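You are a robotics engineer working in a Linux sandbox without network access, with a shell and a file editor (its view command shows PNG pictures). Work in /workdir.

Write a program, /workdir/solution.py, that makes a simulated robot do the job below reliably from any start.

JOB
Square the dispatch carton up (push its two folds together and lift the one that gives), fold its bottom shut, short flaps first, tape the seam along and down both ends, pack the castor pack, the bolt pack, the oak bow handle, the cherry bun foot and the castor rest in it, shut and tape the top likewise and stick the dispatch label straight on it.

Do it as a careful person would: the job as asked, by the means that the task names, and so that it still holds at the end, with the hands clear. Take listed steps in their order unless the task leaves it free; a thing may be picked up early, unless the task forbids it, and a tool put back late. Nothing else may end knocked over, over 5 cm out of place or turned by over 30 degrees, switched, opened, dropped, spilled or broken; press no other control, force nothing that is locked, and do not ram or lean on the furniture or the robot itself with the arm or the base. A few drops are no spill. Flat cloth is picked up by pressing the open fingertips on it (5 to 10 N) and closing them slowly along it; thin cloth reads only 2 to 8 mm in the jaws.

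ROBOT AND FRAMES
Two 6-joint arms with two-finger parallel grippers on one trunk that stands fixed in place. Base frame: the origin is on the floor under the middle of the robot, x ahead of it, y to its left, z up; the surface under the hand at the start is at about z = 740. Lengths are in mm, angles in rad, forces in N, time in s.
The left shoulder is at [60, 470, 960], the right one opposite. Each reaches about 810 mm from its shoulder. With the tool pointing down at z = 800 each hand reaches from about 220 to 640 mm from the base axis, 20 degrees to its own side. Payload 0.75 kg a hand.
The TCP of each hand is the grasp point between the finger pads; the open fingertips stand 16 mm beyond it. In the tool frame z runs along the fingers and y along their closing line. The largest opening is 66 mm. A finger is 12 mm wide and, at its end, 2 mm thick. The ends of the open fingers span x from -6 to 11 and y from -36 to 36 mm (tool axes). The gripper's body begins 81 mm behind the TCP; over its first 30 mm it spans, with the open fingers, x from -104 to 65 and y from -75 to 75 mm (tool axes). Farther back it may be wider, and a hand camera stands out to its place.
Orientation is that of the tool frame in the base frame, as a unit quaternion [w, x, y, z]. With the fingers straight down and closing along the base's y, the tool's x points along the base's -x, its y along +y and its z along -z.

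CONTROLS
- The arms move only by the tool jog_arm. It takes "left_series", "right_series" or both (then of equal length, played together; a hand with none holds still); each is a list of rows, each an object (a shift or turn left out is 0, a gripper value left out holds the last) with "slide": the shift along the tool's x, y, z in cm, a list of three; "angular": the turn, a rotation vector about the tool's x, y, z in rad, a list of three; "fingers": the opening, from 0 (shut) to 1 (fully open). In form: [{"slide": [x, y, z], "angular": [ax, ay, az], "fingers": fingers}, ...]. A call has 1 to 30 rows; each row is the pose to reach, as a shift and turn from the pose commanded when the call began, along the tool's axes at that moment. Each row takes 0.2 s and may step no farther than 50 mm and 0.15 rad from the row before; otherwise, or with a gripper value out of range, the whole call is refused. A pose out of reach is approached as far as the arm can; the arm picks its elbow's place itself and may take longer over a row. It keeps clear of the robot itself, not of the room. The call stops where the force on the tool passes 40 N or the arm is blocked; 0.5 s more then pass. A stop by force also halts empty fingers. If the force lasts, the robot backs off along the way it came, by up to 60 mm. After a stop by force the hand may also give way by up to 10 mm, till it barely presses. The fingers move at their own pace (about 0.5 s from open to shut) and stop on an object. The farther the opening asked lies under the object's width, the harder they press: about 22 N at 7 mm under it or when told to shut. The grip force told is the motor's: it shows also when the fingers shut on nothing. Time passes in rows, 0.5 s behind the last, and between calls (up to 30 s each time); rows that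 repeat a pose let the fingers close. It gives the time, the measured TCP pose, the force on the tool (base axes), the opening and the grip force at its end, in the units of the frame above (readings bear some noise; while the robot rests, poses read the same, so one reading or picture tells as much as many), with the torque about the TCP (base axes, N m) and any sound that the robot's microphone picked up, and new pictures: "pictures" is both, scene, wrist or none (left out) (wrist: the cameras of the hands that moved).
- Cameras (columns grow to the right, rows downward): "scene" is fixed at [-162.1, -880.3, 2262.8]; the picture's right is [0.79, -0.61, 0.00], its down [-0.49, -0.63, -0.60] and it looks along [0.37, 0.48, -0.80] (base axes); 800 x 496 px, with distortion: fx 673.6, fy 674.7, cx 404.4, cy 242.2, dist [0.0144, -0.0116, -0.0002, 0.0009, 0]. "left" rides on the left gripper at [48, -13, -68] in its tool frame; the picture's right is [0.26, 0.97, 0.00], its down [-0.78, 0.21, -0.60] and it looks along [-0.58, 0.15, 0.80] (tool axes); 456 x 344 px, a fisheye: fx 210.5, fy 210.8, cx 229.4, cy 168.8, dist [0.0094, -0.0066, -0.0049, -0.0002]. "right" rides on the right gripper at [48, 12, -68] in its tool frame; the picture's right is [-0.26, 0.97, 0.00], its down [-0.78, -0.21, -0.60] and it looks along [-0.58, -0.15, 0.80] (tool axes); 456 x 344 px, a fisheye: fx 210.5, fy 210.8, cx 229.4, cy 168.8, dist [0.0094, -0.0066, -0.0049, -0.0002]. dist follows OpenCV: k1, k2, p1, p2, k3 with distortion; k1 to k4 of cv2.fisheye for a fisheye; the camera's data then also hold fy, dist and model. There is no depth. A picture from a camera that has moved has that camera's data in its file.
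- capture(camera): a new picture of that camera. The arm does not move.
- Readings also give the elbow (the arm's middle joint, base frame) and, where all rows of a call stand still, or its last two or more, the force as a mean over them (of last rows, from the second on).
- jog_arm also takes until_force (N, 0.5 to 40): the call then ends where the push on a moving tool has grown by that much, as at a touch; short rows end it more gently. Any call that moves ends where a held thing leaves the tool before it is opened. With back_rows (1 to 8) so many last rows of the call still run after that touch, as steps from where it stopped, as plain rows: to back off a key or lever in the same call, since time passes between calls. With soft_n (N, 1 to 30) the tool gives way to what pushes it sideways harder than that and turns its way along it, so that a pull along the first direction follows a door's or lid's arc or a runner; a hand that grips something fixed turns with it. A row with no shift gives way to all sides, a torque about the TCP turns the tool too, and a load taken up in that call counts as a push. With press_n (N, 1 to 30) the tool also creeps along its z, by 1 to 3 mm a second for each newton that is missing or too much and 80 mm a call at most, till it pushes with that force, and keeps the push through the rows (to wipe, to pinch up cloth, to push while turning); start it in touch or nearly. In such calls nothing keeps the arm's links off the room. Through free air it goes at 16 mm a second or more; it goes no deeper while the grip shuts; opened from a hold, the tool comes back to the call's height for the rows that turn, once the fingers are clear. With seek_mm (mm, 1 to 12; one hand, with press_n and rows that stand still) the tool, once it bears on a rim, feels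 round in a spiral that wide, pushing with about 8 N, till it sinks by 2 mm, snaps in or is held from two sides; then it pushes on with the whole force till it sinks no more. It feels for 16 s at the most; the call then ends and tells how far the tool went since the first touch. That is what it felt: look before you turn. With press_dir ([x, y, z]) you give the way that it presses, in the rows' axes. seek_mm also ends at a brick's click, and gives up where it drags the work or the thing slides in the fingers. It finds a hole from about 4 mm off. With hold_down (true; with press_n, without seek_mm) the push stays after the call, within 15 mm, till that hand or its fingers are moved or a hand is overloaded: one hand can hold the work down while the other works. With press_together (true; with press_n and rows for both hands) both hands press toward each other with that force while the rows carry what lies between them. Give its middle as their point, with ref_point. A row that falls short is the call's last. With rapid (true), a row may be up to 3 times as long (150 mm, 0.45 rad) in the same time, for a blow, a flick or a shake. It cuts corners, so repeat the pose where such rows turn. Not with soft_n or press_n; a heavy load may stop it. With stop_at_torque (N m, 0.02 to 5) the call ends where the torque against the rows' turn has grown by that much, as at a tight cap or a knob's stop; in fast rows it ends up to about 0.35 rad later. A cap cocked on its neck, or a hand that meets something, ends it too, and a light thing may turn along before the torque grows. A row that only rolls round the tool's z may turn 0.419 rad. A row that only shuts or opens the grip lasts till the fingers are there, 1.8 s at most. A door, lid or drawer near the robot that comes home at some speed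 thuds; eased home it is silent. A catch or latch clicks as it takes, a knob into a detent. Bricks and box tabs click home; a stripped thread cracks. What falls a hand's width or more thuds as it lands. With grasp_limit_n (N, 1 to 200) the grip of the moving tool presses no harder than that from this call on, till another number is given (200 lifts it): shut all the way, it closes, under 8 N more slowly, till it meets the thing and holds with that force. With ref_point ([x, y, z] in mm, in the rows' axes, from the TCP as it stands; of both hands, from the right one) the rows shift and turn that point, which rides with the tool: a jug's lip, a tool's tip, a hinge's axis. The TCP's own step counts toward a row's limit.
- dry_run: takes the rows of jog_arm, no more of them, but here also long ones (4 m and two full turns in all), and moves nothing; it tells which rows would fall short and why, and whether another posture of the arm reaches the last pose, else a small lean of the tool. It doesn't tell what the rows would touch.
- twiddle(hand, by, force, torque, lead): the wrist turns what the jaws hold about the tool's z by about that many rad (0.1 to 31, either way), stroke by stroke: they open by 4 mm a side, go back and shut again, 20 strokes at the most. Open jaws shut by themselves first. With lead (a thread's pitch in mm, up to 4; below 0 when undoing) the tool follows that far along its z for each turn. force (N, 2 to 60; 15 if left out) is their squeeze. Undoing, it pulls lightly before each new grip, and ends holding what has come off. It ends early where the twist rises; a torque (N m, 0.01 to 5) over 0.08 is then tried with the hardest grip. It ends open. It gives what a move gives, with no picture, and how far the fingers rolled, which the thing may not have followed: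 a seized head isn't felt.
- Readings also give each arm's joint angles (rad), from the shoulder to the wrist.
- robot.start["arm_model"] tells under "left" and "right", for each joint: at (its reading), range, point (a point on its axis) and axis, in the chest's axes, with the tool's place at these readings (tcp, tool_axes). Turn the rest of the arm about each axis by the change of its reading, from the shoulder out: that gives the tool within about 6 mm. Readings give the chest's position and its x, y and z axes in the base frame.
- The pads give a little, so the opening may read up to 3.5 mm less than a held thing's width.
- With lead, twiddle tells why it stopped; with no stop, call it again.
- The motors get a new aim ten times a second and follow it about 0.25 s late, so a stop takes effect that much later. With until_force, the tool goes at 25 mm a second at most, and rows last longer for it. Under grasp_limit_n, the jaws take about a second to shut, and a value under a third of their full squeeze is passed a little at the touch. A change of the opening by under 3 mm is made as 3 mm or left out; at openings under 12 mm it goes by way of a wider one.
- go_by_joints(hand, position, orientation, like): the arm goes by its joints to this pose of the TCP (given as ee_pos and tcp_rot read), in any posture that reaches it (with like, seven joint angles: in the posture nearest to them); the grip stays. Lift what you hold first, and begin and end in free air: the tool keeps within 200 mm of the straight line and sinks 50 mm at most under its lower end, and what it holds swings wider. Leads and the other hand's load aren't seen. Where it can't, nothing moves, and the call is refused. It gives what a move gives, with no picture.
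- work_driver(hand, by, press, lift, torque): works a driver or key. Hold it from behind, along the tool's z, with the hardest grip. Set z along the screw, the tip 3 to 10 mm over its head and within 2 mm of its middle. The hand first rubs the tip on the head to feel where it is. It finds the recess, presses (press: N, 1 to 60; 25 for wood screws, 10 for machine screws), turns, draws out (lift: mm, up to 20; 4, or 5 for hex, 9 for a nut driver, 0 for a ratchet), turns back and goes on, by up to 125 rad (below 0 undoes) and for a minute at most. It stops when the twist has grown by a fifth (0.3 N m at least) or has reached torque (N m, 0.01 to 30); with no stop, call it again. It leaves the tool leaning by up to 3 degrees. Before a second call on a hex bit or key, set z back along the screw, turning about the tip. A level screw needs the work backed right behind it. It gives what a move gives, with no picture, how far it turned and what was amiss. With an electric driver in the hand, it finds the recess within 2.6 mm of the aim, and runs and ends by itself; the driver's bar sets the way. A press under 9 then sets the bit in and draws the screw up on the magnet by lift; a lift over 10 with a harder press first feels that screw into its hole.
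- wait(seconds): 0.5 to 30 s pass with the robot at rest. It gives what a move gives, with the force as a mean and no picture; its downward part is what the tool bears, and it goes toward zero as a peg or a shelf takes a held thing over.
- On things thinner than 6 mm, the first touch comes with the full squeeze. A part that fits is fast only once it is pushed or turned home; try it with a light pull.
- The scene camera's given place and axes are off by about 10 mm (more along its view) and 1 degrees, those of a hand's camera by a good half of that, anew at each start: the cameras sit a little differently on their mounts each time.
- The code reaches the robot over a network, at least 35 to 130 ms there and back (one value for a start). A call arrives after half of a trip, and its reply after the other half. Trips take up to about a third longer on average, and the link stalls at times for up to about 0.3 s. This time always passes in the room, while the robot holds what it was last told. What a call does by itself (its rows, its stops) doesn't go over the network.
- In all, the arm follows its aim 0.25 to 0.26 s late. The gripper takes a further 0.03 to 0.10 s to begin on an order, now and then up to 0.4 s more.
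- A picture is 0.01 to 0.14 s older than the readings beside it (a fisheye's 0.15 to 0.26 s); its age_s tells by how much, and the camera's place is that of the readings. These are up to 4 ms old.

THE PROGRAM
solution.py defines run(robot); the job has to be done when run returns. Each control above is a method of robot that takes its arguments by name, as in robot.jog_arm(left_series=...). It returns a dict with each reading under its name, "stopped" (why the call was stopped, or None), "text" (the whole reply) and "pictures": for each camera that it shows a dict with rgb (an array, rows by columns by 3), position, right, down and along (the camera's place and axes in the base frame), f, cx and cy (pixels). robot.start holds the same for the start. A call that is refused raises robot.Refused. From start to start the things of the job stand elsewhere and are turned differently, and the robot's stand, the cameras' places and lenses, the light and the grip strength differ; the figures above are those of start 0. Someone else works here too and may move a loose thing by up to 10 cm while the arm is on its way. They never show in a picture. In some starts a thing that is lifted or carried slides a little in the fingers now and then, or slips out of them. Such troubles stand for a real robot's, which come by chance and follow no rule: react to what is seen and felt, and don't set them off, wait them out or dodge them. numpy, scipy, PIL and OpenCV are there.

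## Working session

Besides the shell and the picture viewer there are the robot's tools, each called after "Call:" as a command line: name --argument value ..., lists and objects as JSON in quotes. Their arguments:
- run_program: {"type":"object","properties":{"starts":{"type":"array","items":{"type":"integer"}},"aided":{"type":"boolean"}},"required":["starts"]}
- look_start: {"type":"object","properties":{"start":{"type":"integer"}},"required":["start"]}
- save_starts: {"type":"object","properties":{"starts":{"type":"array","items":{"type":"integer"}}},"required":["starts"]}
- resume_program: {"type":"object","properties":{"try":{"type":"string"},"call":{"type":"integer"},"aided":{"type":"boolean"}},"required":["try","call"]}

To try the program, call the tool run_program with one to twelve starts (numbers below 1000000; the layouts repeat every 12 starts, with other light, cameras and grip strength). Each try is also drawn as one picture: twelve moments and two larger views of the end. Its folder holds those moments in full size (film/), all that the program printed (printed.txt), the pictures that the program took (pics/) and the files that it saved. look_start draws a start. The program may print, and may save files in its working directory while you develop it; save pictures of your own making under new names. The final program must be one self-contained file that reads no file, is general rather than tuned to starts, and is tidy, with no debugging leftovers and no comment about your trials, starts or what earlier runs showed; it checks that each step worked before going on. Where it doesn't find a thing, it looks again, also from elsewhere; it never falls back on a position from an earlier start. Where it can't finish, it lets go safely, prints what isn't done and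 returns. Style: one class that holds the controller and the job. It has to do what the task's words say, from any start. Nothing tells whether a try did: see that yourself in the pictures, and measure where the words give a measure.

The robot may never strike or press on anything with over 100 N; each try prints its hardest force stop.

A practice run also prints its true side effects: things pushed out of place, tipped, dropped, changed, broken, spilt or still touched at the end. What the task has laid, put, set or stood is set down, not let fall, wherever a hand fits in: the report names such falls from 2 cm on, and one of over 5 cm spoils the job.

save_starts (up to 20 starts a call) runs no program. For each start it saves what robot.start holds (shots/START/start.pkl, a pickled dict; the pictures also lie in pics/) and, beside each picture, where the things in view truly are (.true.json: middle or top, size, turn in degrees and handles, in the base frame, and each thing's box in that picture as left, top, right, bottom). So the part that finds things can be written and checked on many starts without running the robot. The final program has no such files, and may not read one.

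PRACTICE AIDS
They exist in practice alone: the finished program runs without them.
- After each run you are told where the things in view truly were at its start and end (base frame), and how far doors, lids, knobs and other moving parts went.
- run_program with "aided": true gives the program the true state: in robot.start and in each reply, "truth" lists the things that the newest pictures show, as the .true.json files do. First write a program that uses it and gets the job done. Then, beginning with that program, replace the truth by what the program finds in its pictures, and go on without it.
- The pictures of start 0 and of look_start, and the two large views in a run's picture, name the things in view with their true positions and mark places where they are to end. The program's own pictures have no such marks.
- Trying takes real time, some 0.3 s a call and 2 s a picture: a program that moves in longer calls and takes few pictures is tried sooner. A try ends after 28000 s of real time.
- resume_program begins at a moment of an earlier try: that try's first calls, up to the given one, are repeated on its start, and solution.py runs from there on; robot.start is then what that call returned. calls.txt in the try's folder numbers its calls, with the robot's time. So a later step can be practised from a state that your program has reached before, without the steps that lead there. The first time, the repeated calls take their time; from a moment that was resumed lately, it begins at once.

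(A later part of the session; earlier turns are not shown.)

```bash
cd /workdir && cat dev/p0.py
```

```text
"""Square up, tape, pack, close and label a dispatch carton with two soft arms."""
import cv2
import numpy as np
from scipy.ndimage import gaussian_filter, map_coordinates
from scipy.optimize import least_squares
from scipy.spatial.transform import Rotation


# ---------------------------------------------------------------- geometry (mm, degrees)

def vec(*a):
    return np.array(a, float)


def norm(v):
    return float(np.linalg.norm(v))


def unit(v):
    return np.asarray(v, float) / norm(v)


def sind(d):
    return np.sin(np.radians(d))


def cosd(d):
    return np.cos(np.radians(d))


def wrap(a, period=360.0):
    return (a + period / 2) % period - period / 2


def heading(v):
    return float(np.degrees(np.arctan2(v[1], v[0])))


def rot(v):
    """Rotation matrix of a rotation vector in radians."""
    return cv2.Rodrigues(np.asarray(v, float))[0]


def rotvec(R):
    return Rotation.from_matrix(R).as_rotvec()


def Rx(d):
    return rot([np.radians(d), 0, 0])


def Ry(d):
    return rot([0, np.radians(d), 0])


def Rz(d):
    return rot([0, 0, np.radians(d)])


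def axes(z, y):
    """Orientation with this z axis and its y axis as near to y as can be."""
    z = unit(z)
    y = unit(y - z * np.dot(y, z))
    return np.column_stack([np.cross(y, z), y, z])


X, Y, Z = np.eye(3)
DOWN = axes(-Z, Y)
TABLE = 740.0


def leaning(head, lean, roll=0):
    """Tool tipped from straight down toward a heading; at roll 0 its camera is underneath."""
    return Rz(head) @ Ry(-lean) @ DOWN @ Rz(roll)


# ---------------------------------------------------------------- the arms

HANDS = ("left", "right")
SIDE = {"left": 1, "right": -1}
UPPER_ARM, FOREARM, HAND, ELBOW_BEND, TIP = 305.9, 300.0, 200.0, 0.1965, 16.0
FULL_OPEN = 66.0
JOINT_LOW = vec(-3.054, -1.815, 0.3, -3.054, -1.833, -3.054)
JOINT_HIGH = vec(3.054, 1.222, 3.107, 3.054, 2.199, 3.054)
STIFFNESS = vec(72, 250, 227, 70, 160, 22)                  # N m / rad
FRICTION = np.radians([0.25, 0.6, 0.58, 0.25, 0.18, 0.4])   # lag behind the command
SAG = np.radians([0, 0.13, 0.15, 0.85, 0.5, 0])             # per N m of own weight
FLEX = np.radians([0, 0, 0, 1.1, 0.5, 0])                   # per N m, unseen by the motors
HAND_OUTLINE = np.array([(x, y * s, z) for s in (-1, 1) for x, y, z in (
    (0, 36, 16), (0, 45, -35), (0, 75, -81), (0, 75, -115), (-104, 25, -81), (-104, 25, -125),
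    (65, 25, -65), (65, 25, -110), (0, 35, -200))], float)


def shoulder(hand):
    return vec(60, 470 * SIDE[hand], 960)


def forward(hand, q):
    """TCP, tool axes, Jacobian (m, rad) and the joint torques of the arm's own weight."""
    s, base = -SIDE[hand], shoulder(hand)
    waist = rot([0, 0, s * q[0]])
    elbow = base + waist @ rot([0, q[1] + ELBOW_BEND, 0])[:, 2] * UPPER_ARM
    fore = waist @ rot([0, q[1] + q[2], 0])
    wrist = elbow + fore[:, 2] * FOREARM
    rolled = fore @ rot([0, 0, s * q[3]])
    bent = rolled @ rot([0, q[4], 0])
    R = bent @ rot([0, 0, s * q[5]])
    p = wrist + HAND * R[:, 2]
    axis = np.array([s * Z, waist[:, 1], waist[:, 1], s * fore[:, 2], rolled[:, 1], s * R[:, 2]])
    pivot = np.array([base, base, elbow, wrist, wrist, wrist])
    lever = np.cross(axis, p - pivot) / 1000
    weight = np.zeros(6)
    for newton, place, n in ((8, (base + elbow) / 2, 2), (9, (elbow + wrist) / 2, 3),
                             (9, wrist + 70 * R[:, 2], 6)):
        arm = (place - pivot[:n]) / 1000
        weight[:n] -= newton * (axis[:n, 0] * arm[:, 1] - axis[:n, 1] * arm[:, 0])
    return p, R, np.hstack([lever, axis]).T, weight


def inverse(hand, p, R):
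    """Joint angles of both wrist postures; none when the pose is out of reach."""
    s = -SIDE[hand]
    w = p - HAND * R[:, 2] - shoulder(hand)
    d = norm(w)
    if not 60 < d < UPPER_ARM + FOREARM - 0.5:
        return []
    yaw, pitch = np.arctan2(w[1], w[0]), np.arctan2(np.hypot(w[0], w[1]), w[2])
    a = pitch - np.arccos((UPPER_ARM ** 2 + d * d - FOREARM ** 2) / (2 * UPPER_ARM * d))
    b = pitch + np.arccos((FOREARM ** 2 + d * d - UPPER_ARM ** 2) / (2 * FOREARM * d))
    M = (rot([0, 0, yaw]) @ rot([0, b, 0])).T @ R
    bend = np.arccos(np.clip(M[2, 2], -1, 1))
    roll, spin = np.arctan2(M[1, 2], M[0, 2]), np.arctan2(M[2, 1], -M[2, 0])
    return [vec(s * yaw, a - ELBOW_BEND, b - a + ELBOW_BEND, s * wrap(roll + k, 2 * np.pi),
                sign * bend, s * wrap(spin + k, 2 * np.pi)) for sign, k in ((1, 0), (-1, np.pi))]


def joint_margin(q):
    return float(np.min(np.minimum(q - JOINT_LOW, JOINT_HIGH - q)))


def at_tip(p, R, *rest):
    """Waypoint that puts the fingertips, not the TCP, at p."""
    return (p - TIP * R[:, 2], R, *rest)


# ---------------------------------------------------------------- pictures

def project(cam, points):
    """Pixels of points in a fisheye picture; cam holds the lens, the place p and the axes R."""
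    c = (np.asarray(points, float) - cam["p"]) @ cam["R"]
    r = np.hypot(c[..., 0], c[..., 1]) + 1e-9
    t = np.minimum(np.arctan2(r, c[..., 2]), 1.5)
    k, t2 = cam["dist"], t * t
    s = np.where(t < 1.3, t * (1 + t2 * (k[0] + t2 * (k[1] + t2 * (k[2] + t2 * k[3])))), 2 * t) / r
    return np.stack([cam["f"] * s * c[..., 0] + cam["cx"], cam["fy"] * s * c[..., 1] + cam["cy"]], -1)


def sample(image, uv, order=1):
    return map_coordinates(image, [uv[..., 1], uv[..., 0]], order=order, cval=0)


def edge_points(edges, spacing):
    """Points, directions and outward normals along edges (from, to, outward)."""
    rows = []
    for a, b, out in edges:
        n = max(2, round(norm(b - a) / spacing))
        rows += [(a + (b - a) * (k + 0.5) / n, unit(b - a), out) for k in range(n)]
    return tuple(np.array(rows).transpose(1, 0, 2))


def edge_normals(cam, P, T, N):
    u = project(cam, P)
    t = project(cam, P + T) - u
    n = np.stack([-t[..., 1], t[..., 0]], -1) / (np.linalg.norm(t, axis=-1, keepdims=True) + 1e-9)
    return u, n * np.sign(((project(cam, P + N) - u) * n).sum(-1, keepdims=True))


def find_edges(cam, image, mask, P, T, N, reach, least=12):
    """Where the image falls off most steeply, within reach pixels across each edge point."""
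    u, n = edge_normals(cam, P, T, N)
    s = np.arange(-reach - 1.5, reach + 1.6, 0.5)
    uv = u[:, None] + s[None, :, None] * n[:, None]
    v, m = sample(image, uv), sample(mask, uv, 0) > 0
    fall = (v[:, :-4] - v[:, 4:]) * (m[:, :-4] & m[:, 4:])
    s = s[2:-2]
    k = np.clip((fall * (1 - 0.3 * (s / reach) ** 2)).argmax(1), 1, len(s) - 2)
    a, b, c = (fall[np.arange(len(k)), k + d] for d in (-1, 0, 1))
    shift = s[k] + np.clip(0.25 * (a - c) / np.minimum(a - 2 * b + c, -1e-6), -0.5, 0.5)
    seen = m[:, m.shape[1] // 2]
    return u + shift[:, None] * n, n, seen & (b > least) & (a > 0) & (c > 0), seen


def fill(cam, solids, grow=0):
    """Mask of convex solids, each given by its corners."""
    mask = np.zeros(cam["rgb"].shape[:2], np.uint8)
    k = np.linspace(0, 1, 5)[:, None, None, None]
    for corners in solids:
        corners = np.asarray(corners, float)
        uv = project(cam, corners[None, None] * k + corners[None, :, None] * (1 - k)).reshape(-1, 2)
        cv2.fillConvexPoly(mask, cv2.convexHull(np.round(uv * 8).astype(np.int32)), 1, shift=3)
    return cv2.dilate(mask, np.ones((2 * grow + 1,) * 2, np.uint8)) > 0


def nudged(cam, x):
    """The camera shifted by x[:3] mm and turned by x[3:] mrad."""
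    return dict(cam, p=cam["p"] + x[:3], R=rot(x[3:] / 1000) @ cam["R"])


def grid(*ranges):
    return np.stack(np.meshgrid(*ranges, indexing="ij"), -1).reshape(-1, len(ranges))


def contrast(cam, image, mask, P, T, N, gap):
    """Mean fall of the image across edge points; P may hold many guesses at once."""
    u, n = edge_normals(cam, P, T, N)
    a, b = u - gap * n, u + gap * n
    return ((sample(image, a) - sample(image, b)) * sample(mask, a, 0) * sample(mask, b, 0)).mean(-1)


def resect(cam, image, mask, model, reaches, spread):
    """Camera pose that lays a model's edges on the picture, its information matrix, and the
    share of the edge points in view that agree."""
    P, T, N = model
    x = np.zeros(6)
    for reach in reaches:
        U, n, ok, seen = find_edges(nudged(cam, x), image, mask, P, T, N, reach)
        fit = least_squares(
            lambda x: np.r_[((project(nudged(cam, x), P[ok]) - U[ok]) * n[ok]).sum(1), x / spread * reach / 6],
            x, loss="cauchy", f_scale=reach / 5, max_nfev=15)
        x = fit.x
    J = fit.jac[:-6]
    return nudged(cam, x), J.T @ J, np.sum(np.abs(fit.fun[:-6]) < 1) / max(seen.sum(), 40)


def tan_image(rgb):
    return gaussian_filter(rgb[..., 0].astype(float) - rgb[..., 2], 0.6)


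# ---------------------------------------------------------------- the things

LENGTH, WIDTH, HEIGHT, FLAP, BOARD = 240.0, 170.0, 101.0, 85.0, 3.5
REACH = 136.0                       # from the walls' middle to the edge of a straight flap
MIDDLE = vec(390, -10, 90)          # x, y and heading of the seam where the carton is turned over
BENCH = vec(425, -75, 135)          # and where it is taped
GUN_OUTLINE = np.array([(u, v, w) for u, v in ((11, -11), (-105, 112), (-50, 60), (-160, 60), (-295, 33))
                        for w in (-29, 29)], float)     # from the roller: ahead, toward the roll, across


def finger_edges():
    edges = []
    for s in (-1, 1):
        edges += [(vec(-1, 33 * s, 16), vec(7, 33 * s, 16), Z)] * 4
        edges += [(vec(-3, 33 * s, 16), vec(-12, 33 * s, -34), -X),
                  (vec(8, 35 * s, 16), vec(20, 46 * s, -34), vec(1, s, 0))]
    return edge_points(edges, 2.6)


def finger_solids(opening):
    rings = [(17, -4, 9, 3), (-40, -14, 24, 17), (-52, -16, 28, 40), (-85, -20, 28, 40)]
    return [[(x, s * (opening / 2 + y), z) for z, x0, x1, thick in pair for x in (x0, x1) for y in (0, thick)]
            for s in (-1, 1) for pair in zip(rings, rings[1:])]


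def flat_edges():
    """Outline of the flat carton about the middle of the wall that it lies on."""
    edges = [(vec(-45, 120, 3.5), vec(45, 120, 3.5), Y), (vec(-45, -290, 12), vec(45, -290, 12), -Y)]
    for s in (-1, 1):
        edges += [(vec(136 * s, -285, 13.5), vec(136 * s, -55, 13.5), s * X),
                  (vec(136 * s, -42, 3.5), vec(136 * s, 115, 3.5), s * X),
                  (vec(55 * s, 118, 3.5), vec(131 * s, 118, 3.5), Y),
                  (vec(55 * s, -288, 13.5), vec(131 * s, -288, 13.5), -Y)]
    return edge_points(edges, 7)


def placed(model, p, R):
    P, T, N = model
    return P @ R.T + p, T @ R.T, N @ R.T


class Trouble(Exception):
    """A step could not be done."""
```

```bash
cd /workdir && cat dev/p1.py dev/p2.py
```

```text
class CartonJob:
    """The controller of both arms and the job that they do."""

    def __init__(self, robot):
        self.robot = robot
        self.now = dict(robot.start)
        self.offset = {h: np.zeros(6) for h in HANDS}     # joint zeros, rad
        self.mount = {h: np.zeros(6) for h in HANDS}      # camera mount errors, mm and mrad
        self.lead = {h: np.zeros(6) for h in HANDS}       # friction that is being made up for
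        self.trim = {h: np.zeros(6) for h in HANDS}
        self.load = {h: None for h in HANDS}              # weight in N and its place in the tool
        self.carried = {h: [] for h in HANDS}             # outline of the load, in the tool
        self.contact = {h: np.zeros(3) for h in HANDS}    # where in the tool a push acts
        self.box = vec(440, -40, 90)                      # x, y and heading of the carton's seam
        self.rim = 187.0                                  # height of its upper flaps when shut
        self.bulk = vec(0, 0, 0)                          # its half length, half width and height
        self.lens, self.sent, self.plan, self.goal = {}, {}, {}, {}
        for h in HANDS:
            self.lens[h] = self.as_view(h, robot.start["pictures"][h])
            self.take_as_is(h)
        self.init_job()

    # ------------------------------------------------------------ readings

    def read_pose(self, h):
        w, x, y, z = self.now[h + "_tcp_rot"]
        return vec(*self.now[h + "_ee_pos"]), Rotation.from_quat([x, y, z, w]).as_matrix()

    def read_joints(self, h):
        told = np.delete(vec(*self.now[h + "_joint angles"]), 2)
        return self.nearest(h, *self.read_pose(h), told, strict=False)

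    def joints(self, h):
        q = self.read_joints(h)
        return q + self.offset[h] + FLEX * forward(h, q)[3]

    def pose(self, h):
        """Where the TCP truly is."""
        return forward(h, self.joints(h))[:2]

    def tip(self, h):
        p, R = self.pose(h)
        return p + TIP * R[:, 2]

    def width(self, h):
        return float(self.now[h + "_grip_width"])

    def force(self, h):
        return vec(*self.now[h + "_force"])

    # ------------------------------------------------------------ motion

    @staticmethod
    def nearest(h, p, R, q, strict=True):
        found = [q + wrap(k - q, 2 * np.pi) for k in inverse(h, p, R)]
        if found:
            return min(found, key=lambda k: np.abs(k - q).sum())
        if strict:
            raise Trouble(f"the {h} hand cannot reach {np.round(p)}")
        return q

    def take_as_is(self, h):
        """After a stop the robot holds the measured pose: plan on from there."""
        q = self.read_joints(h)
        self.sent[h] = forward(h, q - SAG * forward(h, q)[3])[:2]
        self.plan[h] = self.joints(h)
        opening = self.goal[h][2] if h in self.goal else FULL_OPEN
        self.goal[h] = (*self.pose(h), opening, np.zeros(3))
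        self.lead[h] = np.zeros(6)

    def command(self, h, q, push):
        """The pose to ask for so that the soft joints come to q and the tool pushes so."""
        _, R, J, weight = forward(h, q)
        self.lead[h] = np.clip(self.lead[h] + 3 * (q - self.plan[h]), -FRICTION, FRICTION)
        self.plan[h] = q
        wrench = np.r_[push, np.cross(R @ self.contact[h], push) / 1000]
        if self.load[h]:
            newton, place = self.load[h]
            wrench = wrench + newton * np.r_[Z, np.cross(R @ place, Z) / 1000]
        q = q - self.offset[h] - (FLEX + SAG) * weight + J.T @ wrench / STIFFNESS
        q = np.clip(q + self.lead[h] + self.trim[h], JOINT_LOW + 0.02, JOINT_HIGH - 0.02)
        return forward(h, q)[:2]

    def call(self, name, **args):
        reply = getattr(self.robot, name)(**args)
        self.now.update(reply)
        return reply

    def play(self, paths, hold=0, **options):
        """Run rows (p, R, opening, push) of true poses; tells whether they ran to the end."""
        count = max(len(path) for path in paths.values()) + hold
        solved = {}
        for h, path in paths.items():
            q, solved[h] = self.plan[h], []
            for way in path + path[-1:] * (count - len(path)):
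                q = self.nearest(h, way[0], way[1], q)
                if joint_margin(q - self.offset[h]) < -0.03:
                    raise Trouble(f"the {h} arm cannot turn far enough at {np.round(way[0])}")
                solved[h].append((q, way))
        rows = {h: [] for h in paths}
        last = {h: self.sent[h] for h in paths}
        for k in range(count):
            poses = {h: self.command(h, solved[h][k][0], solved[h][k][1][3]) for h in paths}
            n = max(self.steps(last[h], poses[h], 49, 0.148) for h in paths)
            for h in paths:
                self.goal[h] = solved[h][k][1]
                rows[h] += [(*self.between(last[h], poses[h], (i + 1) / n), self.goal[h][2])
                            for i in range(n)]
            last = poses
        for k in range(0, len(next(iter(rows.values()))), 30):
            series = {}
            for h in paths:
                p0, R0 = self.sent[h]
                series[h + "_series"] = [
                    {"slide": (R0.T @ (p - p0) / 10).tolist(), "angular": rotvec(R0.T @ R).tolist(),
                     "fingers": float(np.clip(g / FULL_OPEN, 0, 1))} for p, R, g in rows[h][k:k + 30]]
            reply = self.call("jog_arm", **series, **options)
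            for h in paths:
                self.sent[h] = rows[h][k:k + 30][-1][:2]
            if reply["stopped"]:
                for h in paths:
                    self.take_as_is(h)
                return False
        return True

    @staticmethod
    def steps(a, b, shift, turn):
        return max(1, int(np.ceil(max(norm(b[0] - a[0]) / shift, norm(rotvec(b[1] @ a[1].T)) / turn))))

    @staticmethod
    def between(a, b, k):
        return a[0] + k * (b[0] - a[0]), rot(k * rotvec(b[1] @ a[1].T)) @ a[1]

    def move(self, ways, step=36, **options):
        """Straight lines through waypoints (p, R, opening, push); the hands keep in step.
        An opening that is left out stays as it is, a push that is left out is none."""
        paths, last = {h: [] for h in ways}, {h: self.goal[h] for h in ways}
        for k in range(max(len(w) for w in ways.values())):
            ahead = {}
            for h, w in ways.items():
                p, R, g, push = (*w[min(k, len(w) - 1)], None, None)[:4]
                ahead[h] = (vec(*p), R, last[h][2] if g is None else g,
                            np.zeros(3) if push is None else vec(*push))
            n = max(max(self.steps(last[h], ahead[h], step, min(0.12, step / 150)),
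                        int(norm(ahead[h][3] - last[h][3]) * 2 / step)) for h in ways)
            for h, (_, _, g, push) in ahead.items():
                paths[h] += [(*self.between(last[h], ahead[h], i / n), g,
                              last[h][3] + (push - last[h][3]) * i / n) for i in range(1, n + 1)]
            last = ahead
        return self.play(paths, **options)

    def make_up(self, h, along=(1, 1, 0)):
        """Add what the hand has fallen short of its goal to all further commands."""
        miss = (self.goal[h][0] - self.pose(h)[0]) * along / 1000
        self.trim[h] += np.linalg.lstsq(forward(h, self.plan[h])[2], np.r_[miss, 0, 0, 0], rcond=0.02)[0]

    def posture(self, h, ways):
        """How well the arm can run through poses, and the joint angles to begin with."""
        best = (-9.0, None)
        for first in inverse(h, *ways[0][:2]):
            q, margin = first, 0.25
            for way in ways:
                reached = self.nearest(h, way[0], way[1], q, strict=False)
                margin, q = min(margin, joint_margin(reached - self.offset[h]) - 9 * (reached is q)), reached
            merit = margin - 0.03 * np.abs(first - self.plan[h]).max() - 0.02 * abs(first[3])
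            best = max(best, (merit, first), key=lambda b: b[0])
        return best

    def clearance(self, h, q):
        """How far a hand and what it carries stay from the carton and the things on the table."""
        p, R = forward(h, q)[:2]
        points = p + np.vstack([HAND_OUTLINE, *self.carried[h]]) @ R.T
        local = (points - vec(*self.box[:2], TABLE)) @ Rz(self.box[2])
        return min(np.max(np.abs(local) - self.bulk, 1).min(), points[:, 2].min() - TABLE - 65)

    def swing(self, ways, **options):
        """Go through free air, along lines of the joints that arch over what is in the way,
        to each hand's first waypoint, in the posture that suits the further ones."""
        arcs, n = {}, 1
        for h, way in ways.items():
            start, end = self.plan[h], self.posture(h, way)[1]
            if end is None or joint_margin(end) < 0:
                raise Trouble(f"the {h} hand cannot reach {np.round(way[0][0])}")
            wanted = min(25, self.clearance(h, start) - 3, self.clearance(h, end) - 3)
            for arch in np.arange(0, 0.61, 0.1):
                def arc(k, start=start, end=end, arch=arch):
                    return start + (end - start) * k - vec(0, arch, 0, 0, 0, 0) * np.sin(np.pi * k)
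                if min(self.clearance(h, arc(k)) for k in np.linspace(0, 1, 16)) > wanted:
                    break
            probe = [forward(h, arc(k / 8)) for k in range(9)]
            n = max(n, int(np.abs(end - start).max() / 0.2) + 1,
                    *(-(-self.steps(a, b, 44 / 20, 0.135 / 20) * 8 // 20) for a, b in zip(probe, probe[1:])))
            arcs[h] = arc, (*way[0], self.goal[h][2])[2]
        return self.play({h: [(*forward(h, arc(k / n))[:2], opening, np.zeros(3)) for k in range(1, n + 1)]
                          for h, (arc, opening) in arcs.items()}, **options)

    def grip(self, openings, rows=3, **options):
        return self.play({h: [(*self.goal[h][:2], g, self.goal[h][3])] * rows
                          for h, g in openings.items()}, **options)

    def jump(self, h, p, R):
        """The robot's own joint move, which also makes the commanded pose known."""
        q = self.posture(h, [(p, R)])[1]
        self.sent[h] = self.command(h, q, np.zeros(3))
        self.goal[h] = (p, R, self.goal[h][2], np.zeros(3))
        x, y, z, w = Rotation.from_matrix(self.sent[h][1]).as_quat().tolist()
        reply = self.call("go_by_joints", hand=h, position=self.sent[h][0].tolist(),
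                          orientation=[w, x, y, z], like=np.insert(q, 2, 0).tolist())
        if reply["stopped"]:
            self.take_as_is(h)

    # ------------------------------------------------------------ cameras

    def as_view(self, h, picture):
        p, R = self.read_pose(h)
        view = {k: picture[k] for k in ("rgb", "f", "fy", "cx", "cy", "dist")}
        looks = np.array([picture["right"], picture["down"], picture["along"]], float).T
        u, _, w = np.linalg.svd(R.T @ looks)
        q = self.read_joints(h)
        view.update(hand=h, q=q + FLEX * forward(h, q)[3], opening=self.width(h),
                    seat=(R.T @ (vec(*picture["position"]) - p), u @ w))
        return view

    def look(self, h):
        return self.as_view(h, self.call("capture", camera=h)["pictures"][h])

    def view_pose(self, h, target, eye, head, up=10):
        """Tool pose that has the camera at eye, with target a little over the picture's middle
        and the picture's lower edge toward the heading."""
        place, looks = self.lens[h]["seat"]
        R = axes(target - eye, Rz(head) @ X) @ Rx(-up) @ looks.T
        return eye - R @ place, R

    def seat(self, view, mount=None):
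        """The camera in its tool's frame."""
        cam = dict(view, p=view["seat"][0], R=view["seat"][1])
        return nudged(cam, self.mount[view["hand"]] if mount is None else mount)

    def camera(self, view, offset=None, mount=None):
        """The camera in the base frame."""
        h = view["hand"]
        p, R = forward(h, view["q"] + (self.offset[h] if offset is None else offset))[:2]
        cam = self.seat(view, mount)
        return dict(cam, p=p + R @ cam["p"], R=R @ cam["R"])

    def clear_part(self, view):
        """The part of a picture that is inside the lens circle and not behind the fingers."""
        v, u = np.indices(view["rgb"].shape[:2])
        lit = np.hypot(u - view["cx"], v - view["cy"]) < 1.04 * view["f"]
        return (lit & ~fill(self.seat(view), finger_solids(view["opening"]), 3)).astype(float)

    # ------------------------------------------------------------ calibration

    def find_fingers(self, views):
        """Camera place in the tool, from the open fingers, which stay dark in all pictures."""
        image = -gaussian_filter(np.max([v["rgb"][..., 0] for v in views], 0).astype(float), 0.6)
        cam, (P, T, N), mask = self.seat(views[0], np.zeros(6)), finger_edges(), np.ones_like(image)
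        shifts = grid(*[np.arange(-16, 16.1, 2)] * 3)
        best = shifts[contrast(cam, image, mask, P[::3] - shifts[:, None], T[::3], N[::3], 3).argmax()]
        return resect(nudged(cam, np.r_[best, 0, 0, 0]), image, mask, (P, T, N), (6, 4, 2),
                      vec(5, 5, 5, 10, 10, 10))

    def find_flat(self, view):
        """Rough x, y and turn of the flat carton anywhere on the table."""
        cam, image, mask = self.camera(view), tan_image(view["rgb"]), self.clear_part(view)
        image = gaussian_filter(np.clip(image, 0, 110), 3)
        spots = grid(np.arange(250, 650, 12), np.arange(-200, 280, 12), [TABLE])
        best = []
        for turn in range(-48, 49, 6):
            P, T, N = placed([a[::3] for a in flat_edges()], 0, Rz(turn))
            score = contrast(cam, image, mask, P + spots[:, None], T, N, 6)
            best.append((score.max(), *spots[score.argmax()][:2], turn))
        return vec(*max(best)[1:])

    def sight_flat(self, view, flat):
        """The camera's pose as the flat carton shows it, in the carton's frame."""
        cam, image, mask = self.camera(view), tan_image(view["rgb"]), self.clear_part(view)
        C = Rz(flat[2])
        cam.update(p=C.T @ (cam["p"] - vec(*flat[:2], TABLE)), R=C.T @ cam["R"])
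        P, T, N = (a[::2] for a in flat_edges())
        turns = grid(*[np.arange(-175, 176, 35)] * 3)
        turned = np.einsum("kji,nj->kni", Rotation.from_rotvec(turns / 1000).as_matrix(), P - cam["p"])
        score = contrast(cam, gaussian_filter(np.clip(image, 0, 110), 2), mask, turned + cam["p"], T, N, 5)
        return max((resect(nudged(cam, np.r_[0, 0, 0, turns[k]]), image, mask, flat_edges(),
                           (12, 8, 4, 3), vec(15, 15, 15, 50, 50, 50)) for k in np.argsort(-score)[:3]),
                   key=lambda sight: sight[2])

    def adjust(self, fingers, sights, flat):
        """Joint zeros, camera mounts and the carton's place that suit all sightings best."""
        def whiten(information, spread):
            covariance = np.linalg.inv(information + 1e-6 * np.eye(6)) + np.diag(spread ** 2)
            return np.linalg.inv(np.linalg.cholesky(covariance))

        def gap(cam, seen, p=0, C=np.eye(3)):
            return np.r_[C.T @ (cam["p"] - p) - seen["p"], rotvec(C.T @ cam["R"] @ seen["R"].T) * 1000]

        tips = {h: whiten(fingers[h][1], vec(0.7, 0.7, 0.7, 4, 4, 4)) for h in HANDS}
        weights = [whiten(sight[1], vec(2, 2, 2, 5, 5, 5)) for sight in sights]
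        spread = np.tile(np.r_[np.radians([1.5, 1.2, 1.2, 3, 3, 3]) * 1000, 5, 5, 5, 10, 10, 10], 2)

        def errors(x):
            own = dict(zip(HANDS, x[:24].reshape(2, 2, 6)))
            out = [x[:24] / spread, (x[24:] - flat) / 500]
            out += [tips[h] @ gap(self.seat(fingers[h][0], own[h][1]), fingers[h][0]) for h in HANDS]
            for (seen, _, _), weight in zip(sights, weights):
                zeros, mount = own[seen["hand"]]
                out.append(weight @ gap(self.camera(seen, zeros / 1000, mount), seen,
                                        vec(*x[24:26], TABLE), Rz(x[26])))
            return np.concatenate(out)

        start = np.concatenate([np.r_[self.offset[h] * 1000, self.mount[h]] for h in HANDS] + [flat])
        fit = least_squares(errors, start, loss="soft_l1", f_scale=2, max_nfev=8, diff_step=None)
        for h, (zeros, mount) in zip(HANDS, fit.x[:24].reshape(2, 2, 6)):
            self.offset[h], self.mount[h] = zeros / 1000, mount
        return fit.x[24:], np.abs(fit.fun[39:]).reshape(-1, 6).max(1)

    def calibrate_from(self, views):
        fingers = {h: self.find_fingers([v for v in views if v["hand"] == h]) for h in HANDS}
        flat, _ = self.adjust(fingers, [], np.zeros(3))
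        flat, sights, misfit = self.find_flat(views[0]), [], [np.inf]
        for view in views:
            sight = self.sight_flat(view, flat)
            if sight[2] > 0.6:
                sights.append(sight)
                flat, misfit = self.adjust(fingers, sights, flat)
        if any(sum(s[0]["hand"] == h for s in sights) < 3 for h in HANDS) or np.median(misfit) > 3:
            return None
        return flat

    def calibrate(self):
        """Look at the flat carton from several sides: that gives its place and the arms' errors."""
        for h in HANDS:
            try:
                self.jump(h, self.pose(h)[0] + 30 * Z, DOWN)
            except self.robot.Refused:
                pass
        target = vec(440, -40, TABLE)
        for higher in (0, 40, -20):
            views = []
            for eye, head in (((320, 170, 1130), 0), ((300, 170, 1010), -70), ((430, 290, 960), 10),
                              ((460, 280, 1000), 85), ((290, 240, 1150), 105)):
                self.swing({h: [self.view_pose(h, target, vec(*eye) * vec(1, SIDE[h], 1) + higher * Z,
                                               head * SIDE[h])] for h in HANDS}, hold=1)
                views += [self.look(h) for h in HANDS]
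                if len(views) == 2:
                    flat = self.find_flat(views[0])
                    target = vec(*flat[:2], TABLE) - 85 * Rz(flat[2]) @ Y
            flat = self.calibrate_from(views)
            if flat is not None:
                return flat
        raise Trouble("the flat carton was not found")
```

```bash
cd /workdir && cat dev/p3.py dev/p4.py dev/p5.py
```

```text
    # ------------------------------------------------------------ squaring up

    def at_fold(self, y, z, lean, push=(0, 0), opening=0):
        """The right-hand fingertip on the line along which the flat carton is pushed."""
        C = Rz(self.flat[2])
        tip = vec(-25, y + opening / 2 * cosd(lean), z + opening / 2 * sind(lean))
        return at_tip(vec(*self.flat[:2], TABLE) + C @ tip, C @ Rx(lean) @ DOWN, opening, C @ vec(0, *push))

    def on_line(self, h):
        return (Rz(-self.flat[2]) @ (self.tip(h) - vec(*self.flat[:2], TABLE)))[1:]

    def break_folds(self, force):
        """Push the two folds together and lift the right one; tells whether it gave."""
        at = self.at_fold
        self.swing({"left": [at(140, 100, -30)], "right": [at(-303, 100, 20)]})
        self.move({"left": [at(133, 20, -30)], "right": [at(-301, 20, 20)]})
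        self.move({"left": [at(128, 4, -30), at(128, 0, -30, (0, -4))],
                   "right": [at(-300, 4, 20), at(-300, 0, 20, (0, -4))]}, step=8)
        stop, low = self.on_line("left"), self.on_line("right")[1]
        self.move({"left": [at(*stop, -30, (0, -0.7 * force))], "right": [at(-300, low + 8, 20)]}, step=10)
        fold = stop[0] - 413
        self.move({"left": [at(*stop, -30, (-0.8 * force, -0.7 * force))],
                   "right": [at(fold, low + 8, 20), at(fold, low + 8, 20, (force, 0)),
                             at(fold + 2, 25, 16, (force, 1)), at(fold + 5, 45, 2, (force, 1))]}, step=8)
        self.show('lift', 'lr')
        self.flat[:2] += (Rz(self.flat[2]) @ Y)[:2] * (self.on_line("left")[0] - 123)

        def raised(angle, push, lean):
            return at(-125 - WIDTH * cosd(angle), 7 + WIDTH * sind(angle), lean, (push, 0))

        self.move({"left": [at(123, stop[1], -30, (-6, -8))],
                   "right": [raised(25, 10, 15), raised(40, 5, 25), raised(55, 3, 30)]}, step=15)
        self.show('55', 'r'); self.P(self.on_line("left"), self.on_line("right"))
        gave = 325 < self.on_line("left")[0] - self.on_line("right")[0] < 365
        self.move({"left": [at(123, stop[1], -30, (-2, -4))],
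                   "right": [raised(40, 2, 25), raised(20, 0, 15), at(-305, 70, 12), at(-305, 100, 12)]}, step=20)
        return gave

    def bend_folds(self):
        """Hook the raised fold and take it over the top and well past square, for it springs back."""
        at, lean = self.at_fold, 12
        low = self.on_line("left")[1]

        def hook(angle, push=(0, 0), slid=0, up=0, back=0):
            tipped = np.interp(angle, [110, 160], [lean, 0])
            hang = FULL_OPEN * sind(tipped)
            y = -LENGTH / 2 - WIDTH * cosd(angle) - BOARD * min(1, 1 / np.tan(np.radians(angle / 2)))
            y += hang * (np.tan(np.radians(tipped)) - np.tan(np.radians(max(0, angle - 90))))
            return at(y + slid - back, 7 + WIDTH * sind(angle) - hang + up, tipped, push, FULL_OPEN)

        shift = max(range(-70, -171, -10), key=lambda slid: slid / 1000 + min(
            self.posture("left", [at(123 + slid, 0, -42)])[0], self.posture("right", [hook(133, slid=slid)])[0]))
        self.move({"right": [hook(12, up=60, back=15), hook(12, back=15), hook(12)]}, step=20)
        self.move({"left": [at(123, low, -30, (-6, -6))],
                   "right": [hook(13, (8, 0)), hook(20, (8, 0)), hook(40, (7, 0)), hook(55, (6, -1))]}, step=15)
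        self.show('hook55', 'r')
        slides = [(angle, np.interp(angle, [55, 90], [0, shift])) for angle in (65, 75, 85, 90)]
        self.move({"left": [at(123 + slid, low + 2, np.interp(angle, [55, 80], [-30, -42]), (-4, 0))
                            for angle, slid in slides],
                   "right": [hook(angle, (4, -3), slid) for angle, slid in slides]}, step=15)
        self.move({"right": [hook(90, (2, -8), shift)]}, step=15)
        self.show('90', 'lr')
        self.move({"left": [at(180 + shift, 20, -42), at(100, 100, -42), at(200, 150, -30)]})
        self.move({"right": [hook(angle, (0, -5), shift) for angle in np.linspace(90, 133, 6)]}, step=20)
        self.show('133', 'r')
        self.call("wait", seconds=15)
        self.move({"right": [hook(angle, (0, -2), shift) for angle in (125, 115, 105, 97)]
                   + [hook(95, slid=shift, up=40, back=15), hook(95, slid=shift - 60, up=70)]}, step=25)
        self.box = vec(*(self.flat[:2] + shift * (Rz(self.flat[2]) @ Y)[:2]), self.flat[2] + 90)
        self.bulk = vec(LENGTH / 2, REACH, WIDTH + 4)

    # ------------------------------------------------------------ carrying the carton

    def both(self, *ways, **options):
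        """Move through waypoints that are each given for the same hands."""
        return self.move({h: [w[h] for w in ways] for h in ways[0]}, **options)

    def carry(self, stages, spot, tilt, opening, force=7):
        """Press both hands on the end walls, at a spot (across, up), and take the carton through
        stages (middle, heading, roll about the seam, push downward)."""
        def hand(h, spin, stage, force=0, out=0, up=0):
            middle, head, roll, down = stage
            a, b, c = (Rz(head) @ Rx(roll)).T
            inward = -SIDE[h] * a
            R = axes(inward * cosd(tilt) + c * sind(tilt), spin * np.cross(c, inward))
            if not opening:
                R = Rz(min(0, 110 - head)) @ R
            tip = middle - inward * (LENGTH / 2 + 3 + out) + spot[0] * b + spot[1] * c + up * Z
            return at_tip(tip, R, opening, force * inward - down * Z)

        def route(h, spin):
            return [hand(h, spin, stages[0], out=35, up=50)] + [hand(h, spin, stage) for stage in stages]

        def merit(h, spin):
            lowest = min((p + HAND_OUTLINE @ R.T)[:, 2].min() for p, R, *_ in route(h, spin))
            return self.posture(h, route(h, spin))[0] + min(0, lowest - TABLE - 55) / 100

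        def hands(stage, **how):
            return {h: hand(h, spins[h], stage, **how) for h in HANDS}

        spins = {h: max((1, -1), key=lambda spin: merit(h, spin)) for h in HANDS}
        self.swing({h: route(h, spins[h]) for h in HANDS})
        self.both(hands(stages[0], out=20))
        self.both(hands(stages[0]), hands(stages[0], force=force), step=10)
        self.show('squeeze', 'lr')
        self.both(*[hands(stage, force=force) for stage in stages[1:-1]], step=25)
        self.both(hands(stages[-1], force=force), step=8)
        self.show('down', 'lr')
        self.box = vec(*stages[-1][0][:2], stages[-1][1])
        self.both(hands(stages[-1]), hands(stages[-1], out=15), hands(stages[-1], out=30, up=40), step=15)

    def blend(self, place, k, height):
        """Middle and heading of the carton a part of the way to another place."""
        x, y, head = self.box + k * (place - self.box)
        return vec(x, y, TABLE + height), head

    def tumble(self, start, spot, tilt):
        """Tip the carton a quarter turn away from the robot, over an edge that stays on the
        table, and bring it back to MIDDLE."""
        edge = {90: vec(0, -88, REACH), 180: vec(0, 88, REACH), 270: vec(0, 88, -53)}[start]
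        pivot = vec(440, MIDDLE[1], TABLE)
        arc = [(pivot - Rz(90) @ Rx(roll) @ edge, 90, roll) for roll in range(start, start + 91, 10)]
        before, after = arc[0][0][2] - TABLE, arc[-1][0][2] - TABLE
        stages = [(*self.blend(vec(*arc[0][0][:2], 90), k, before + up), start, 0)
                  for k, up in ((0, 0), (0, 8), (0.5, 8), (1, 8))]
        stages += [(*stage, 1.5) for stage in arc]
        stages += [(vec(x, MIDDLE[1], TABLE + after + up), 90, start + 90, 0)
                   for x, up in ((arc[-1][0][0], 6), (MIDDLE[0], 6), (MIDDLE[0], 0))]
        self.carry(stages, spot, tilt, 44)
        self.rim = after + 51
        self.bulk = vec(LENGTH / 2, WIDTH / 2, self.rim + FLAP) if start != 180 else vec(LENGTH / 2, REACH, WIDTH)

    def shift(self, place, force=7):
        """Slide the standing carton to another place."""
        roll, spot, tilt = (180, -22, 8) if self.rim > 150 else (0, 38, -14)
        stages = [(*self.blend(place, k, self.rim - 51 + up), roll, 0)
                  for k, up in ((0, 0), (0, 8), (0.33, 8), (0.67, 8), (1, 8), (1, 0))]
        self.carry(stages, (0, spot), tilt, 0, force)

    # ------------------------------------------------------------ flaps

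    def finger(self, point, R, opening=0, push=(0, 0, 0)):
        """Fingertips at a point of the standing carton's frame (along, across, up)."""
        S = Rz(self.box[2])
        return at_tip(vec(*self.box[:2], TABLE) + S @ vec(*point), S @ R, opening, S @ vec(*push))

    def fold_short_flaps(self, seconds=4, far=160, first=0):
        """Take both short flaps well past level, so that they spring back to it."""
        def at(angle, out=0, up=0, force=1):
            radius = np.interp(angle, [0, 90], [60, 48])
            along = LENGTH / 2 - radius * sind(angle) + 6 * cosd(angle) + out
            high = self.rim - 4 + radius * cosd(angle) + 6 * sind(angle) + up
            push = force * min(3.5, angle / 14)
            lean = np.interp(angle, [0, 90, 140, 160], [42, 32, 15, 3])
            return {h: self.finger((SIDE[h] * along, 0, high), leaning(90 + 90 * SIDE[h], lean, -135 * SIDE[h]), 0,
                                   (-SIDE[h] * push * cosd(angle), 0, -push * sind(angle))) for h in HANDS}

        ways = [at(first, 35, first / 2)] + [at(angle) for angle in range(first, far + 1, 10)]
        self.swing({h: [w[h] for w in ways] for h in HANDS})
        self.both(*ways[1:], step=15)
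        self.call("wait", seconds=seconds)
        self.show('140', 'lr')
        self.both(at(115, force=0.5), at(90, 0, 10, 0), at(90, 20, 35, 0), at(90, 90, 110, 0), step=25)

    def fold_long_flaps(self):
        """The right hand holds the carton by one long flap while the left creases the other, and
        the left holds it down while the right creases its own."""
        def at(h, inward, up, angle=0, push=0):
            R = leaning(-90, 35, 90) if h == "right" else Rx(18) @ leaning(180, 30)
            return self.finger((SIDE[h] * 18, SIDE[h] * (inward - WIDTH / 2), self.rim + up), R, 0,
                               push * vec(0, SIDE[h] * cosd(angle), -sind(angle)))

        def hold(up, opening):
            return self.finger((-25, WIDTH / 2 + 2, self.rim + 58 + up), leaning(0, 0, 180), opening)

        def crease(h):
            for way in ((8, 66, 10, 3), (28, 64, 27, 3.7), (45, 53, 45, 3.7), (57, 38, 60, 3.7), (61, 22, 75, 4)):
                self.move({h: [at(h, *way)]}, step=15)
                self.show(way)
                self.make_up(h)
            self.move({h: [at(h, 60, 6, 90, 5), at(h, 60, 5, 90, 11)]}, step=10)
            self.show('flat', h[0])

        self.swing({"left": [at("left", -30, 125), at("left", 60, 5)], "right": [hold(70, 50), at("right", 60, 5)]})
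        self.move({"left": [at("left", -25, 66)], "right": [hold(0, 50)]})
        self.grip({"right": 0}, 4)
        crease("left")
        self.move({"right": [hold(0, 30)] * 2 + [hold(45, 30), at("right", -35, 110), at("right", -25, 66)]})
        crease("right")
        self.call("wait", seconds=3)
        self.trim = {h: np.zeros(6) for h in HANDS}
        self.move({h: [at(h, 55, 10, 90, 3), at(h, 35, 45), at(h, 0, 110)] for h in HANDS}, step=20)

    # ------------------------------------------------------------ taping

    def take_gun(self):
        h, gun = "right", self.find_gun()
        C = Rz(gun[2])
        p, R = self.gun_rest = vec(*gun[:2], TABLE + 27) + C @ vec(-38, -18, 0), leaning(gun[2], 20, 180)
        self.swing({h: [(p + 130 * Z - 30 * X, R, 50), (p, R)]})
        self.move({h: [(p + 40 * Z - 14 * X, R), (p, R)]}, step=20)
        self.grip({h: 0}, 4)
        self.load[h] = (5.5, R.T @ C @ vec(55, 20, 0))
        self.move({h: [(p + 30 * Z, R)]}, step=8)
        self.move({h: [(p + vec(0, -30, 200), R)]}, step=15)
        self.measure_gun()

    def hold_gun_at(self, roller, A):
        """The gun's roller and axes in the tool."""
        self.gun, self.contact["right"] = (roller, A), roller
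        self.carried["right"] = roller + GUN_OUTLINE @ A.T

    def put_gun_back(self):
        h, (p, R) = "right", self.gun_rest
        self.swing({h: [(p + vec(0, -30, 200), R), (p, R)]})
        self.move({h: [(p + 40 * Z, R)]}, step=20)
        self.move({h: [(p, R)]}, step=8)
        self.load[h], self.carried[h], self.contact[h] = None, [], np.zeros(3)
        self.grip({h: 0}, 2)
        self.grip({h: 50})
        self.move({h: [(p + 40 * Z - 14 * X, R), (p + 150 * Z - 30 * X, R)]}, step=20)

    def roller(self, along, up, lean, push=(0, 0)):
        """The gun with its roller over the seam; it leans forward and pushes (along, up)."""
        roller, A = self.gun
        S = Rz(self.box[2])
        R = S @ Rz(180) @ Ry(-lean) @ np.column_stack([-Z, X, -Y]) @ A.T
        p = vec(*self.box[:2], TABLE) + S @ vec(along, 0, self.rim + up)
        return p - R @ roller, R, 0, S @ vec(push[0], 0, push[1])

    def tape(self):
        """Up one end, along the seam and down the other end, where leaning the gun back cuts."""
        def astride(up, push=0):
            return self.finger((45 + up / 5, 0, self.rim + 6 + up), leaning(180, 33), FULL_OPEN, (0, 0, -push))

        def aside(up, push=0):
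            return self.finger((45, -62, self.rim + 4 + up), Rx(35) @ leaning(180, 25), 0, (0, 0, -push))

        def roll(*ways, step=10):
            self.move({"right": [self.roller(*way) for way in ways]}, step=step)
            self.showgun(ways[-1])

        self.swing({"left": [astride(85), astride(0), aside(0)]})
        self.move({"left": [astride(50)]})
        self.make_up("left")
        self.move({"left": [astride(30, 2), astride(0, 9), astride(0, 14)]}, step=10)
        self.bulk[2] = self.rim + 10
        self.swing({"right": [self.roller(-200, 0, -35), self.roller(135, -55, 60)]})
        roll((-160, -60, -35), step=20)
        roll((-135, -60, -35), (-135, -60, -35, (6, 0)))
        roll((-135, -50, -35, (6, 3)), (-135, 0, -25, (5, 3)), (-133, 14, -15, (4, 3)), (-120, 16, -5, (3, 0)))
        roll((-108, 13, 5, (3, -6)), (-90, 13, 15, (3, -14)), (-60, 13, 20, (3, -14)))
        self.move({"left": [astride(0), astride(20), aside(25), aside(5)]}, step=20)
        self.move({"left": [aside(0, 4), aside(0, 14)]}, step=10)
        roll((0, 13, 22, (3, -14)), (60, 13, 25, (3, -12)), (105, 13, 40, (3, -9)), step=15)
        roll((122, 13, 52, (3, -5)), (132, 9, 58, (1, -4)), (136, 0, 62, (-3, -3)), (135, -15, 62, (-5, -2)))
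        roll((135, -48, 62, (-5, -2)))
        roll((135, -52, 45, (-4, -1)), (136, -52, 35, (-4, -1)))
        roll((165, -50, 35), (185, 30, 35), step=20)
        self.trim["left"] = np.zeros(6)
        self.move({"left": [aside(0), aside(30), aside(120)]}, step=25)
```

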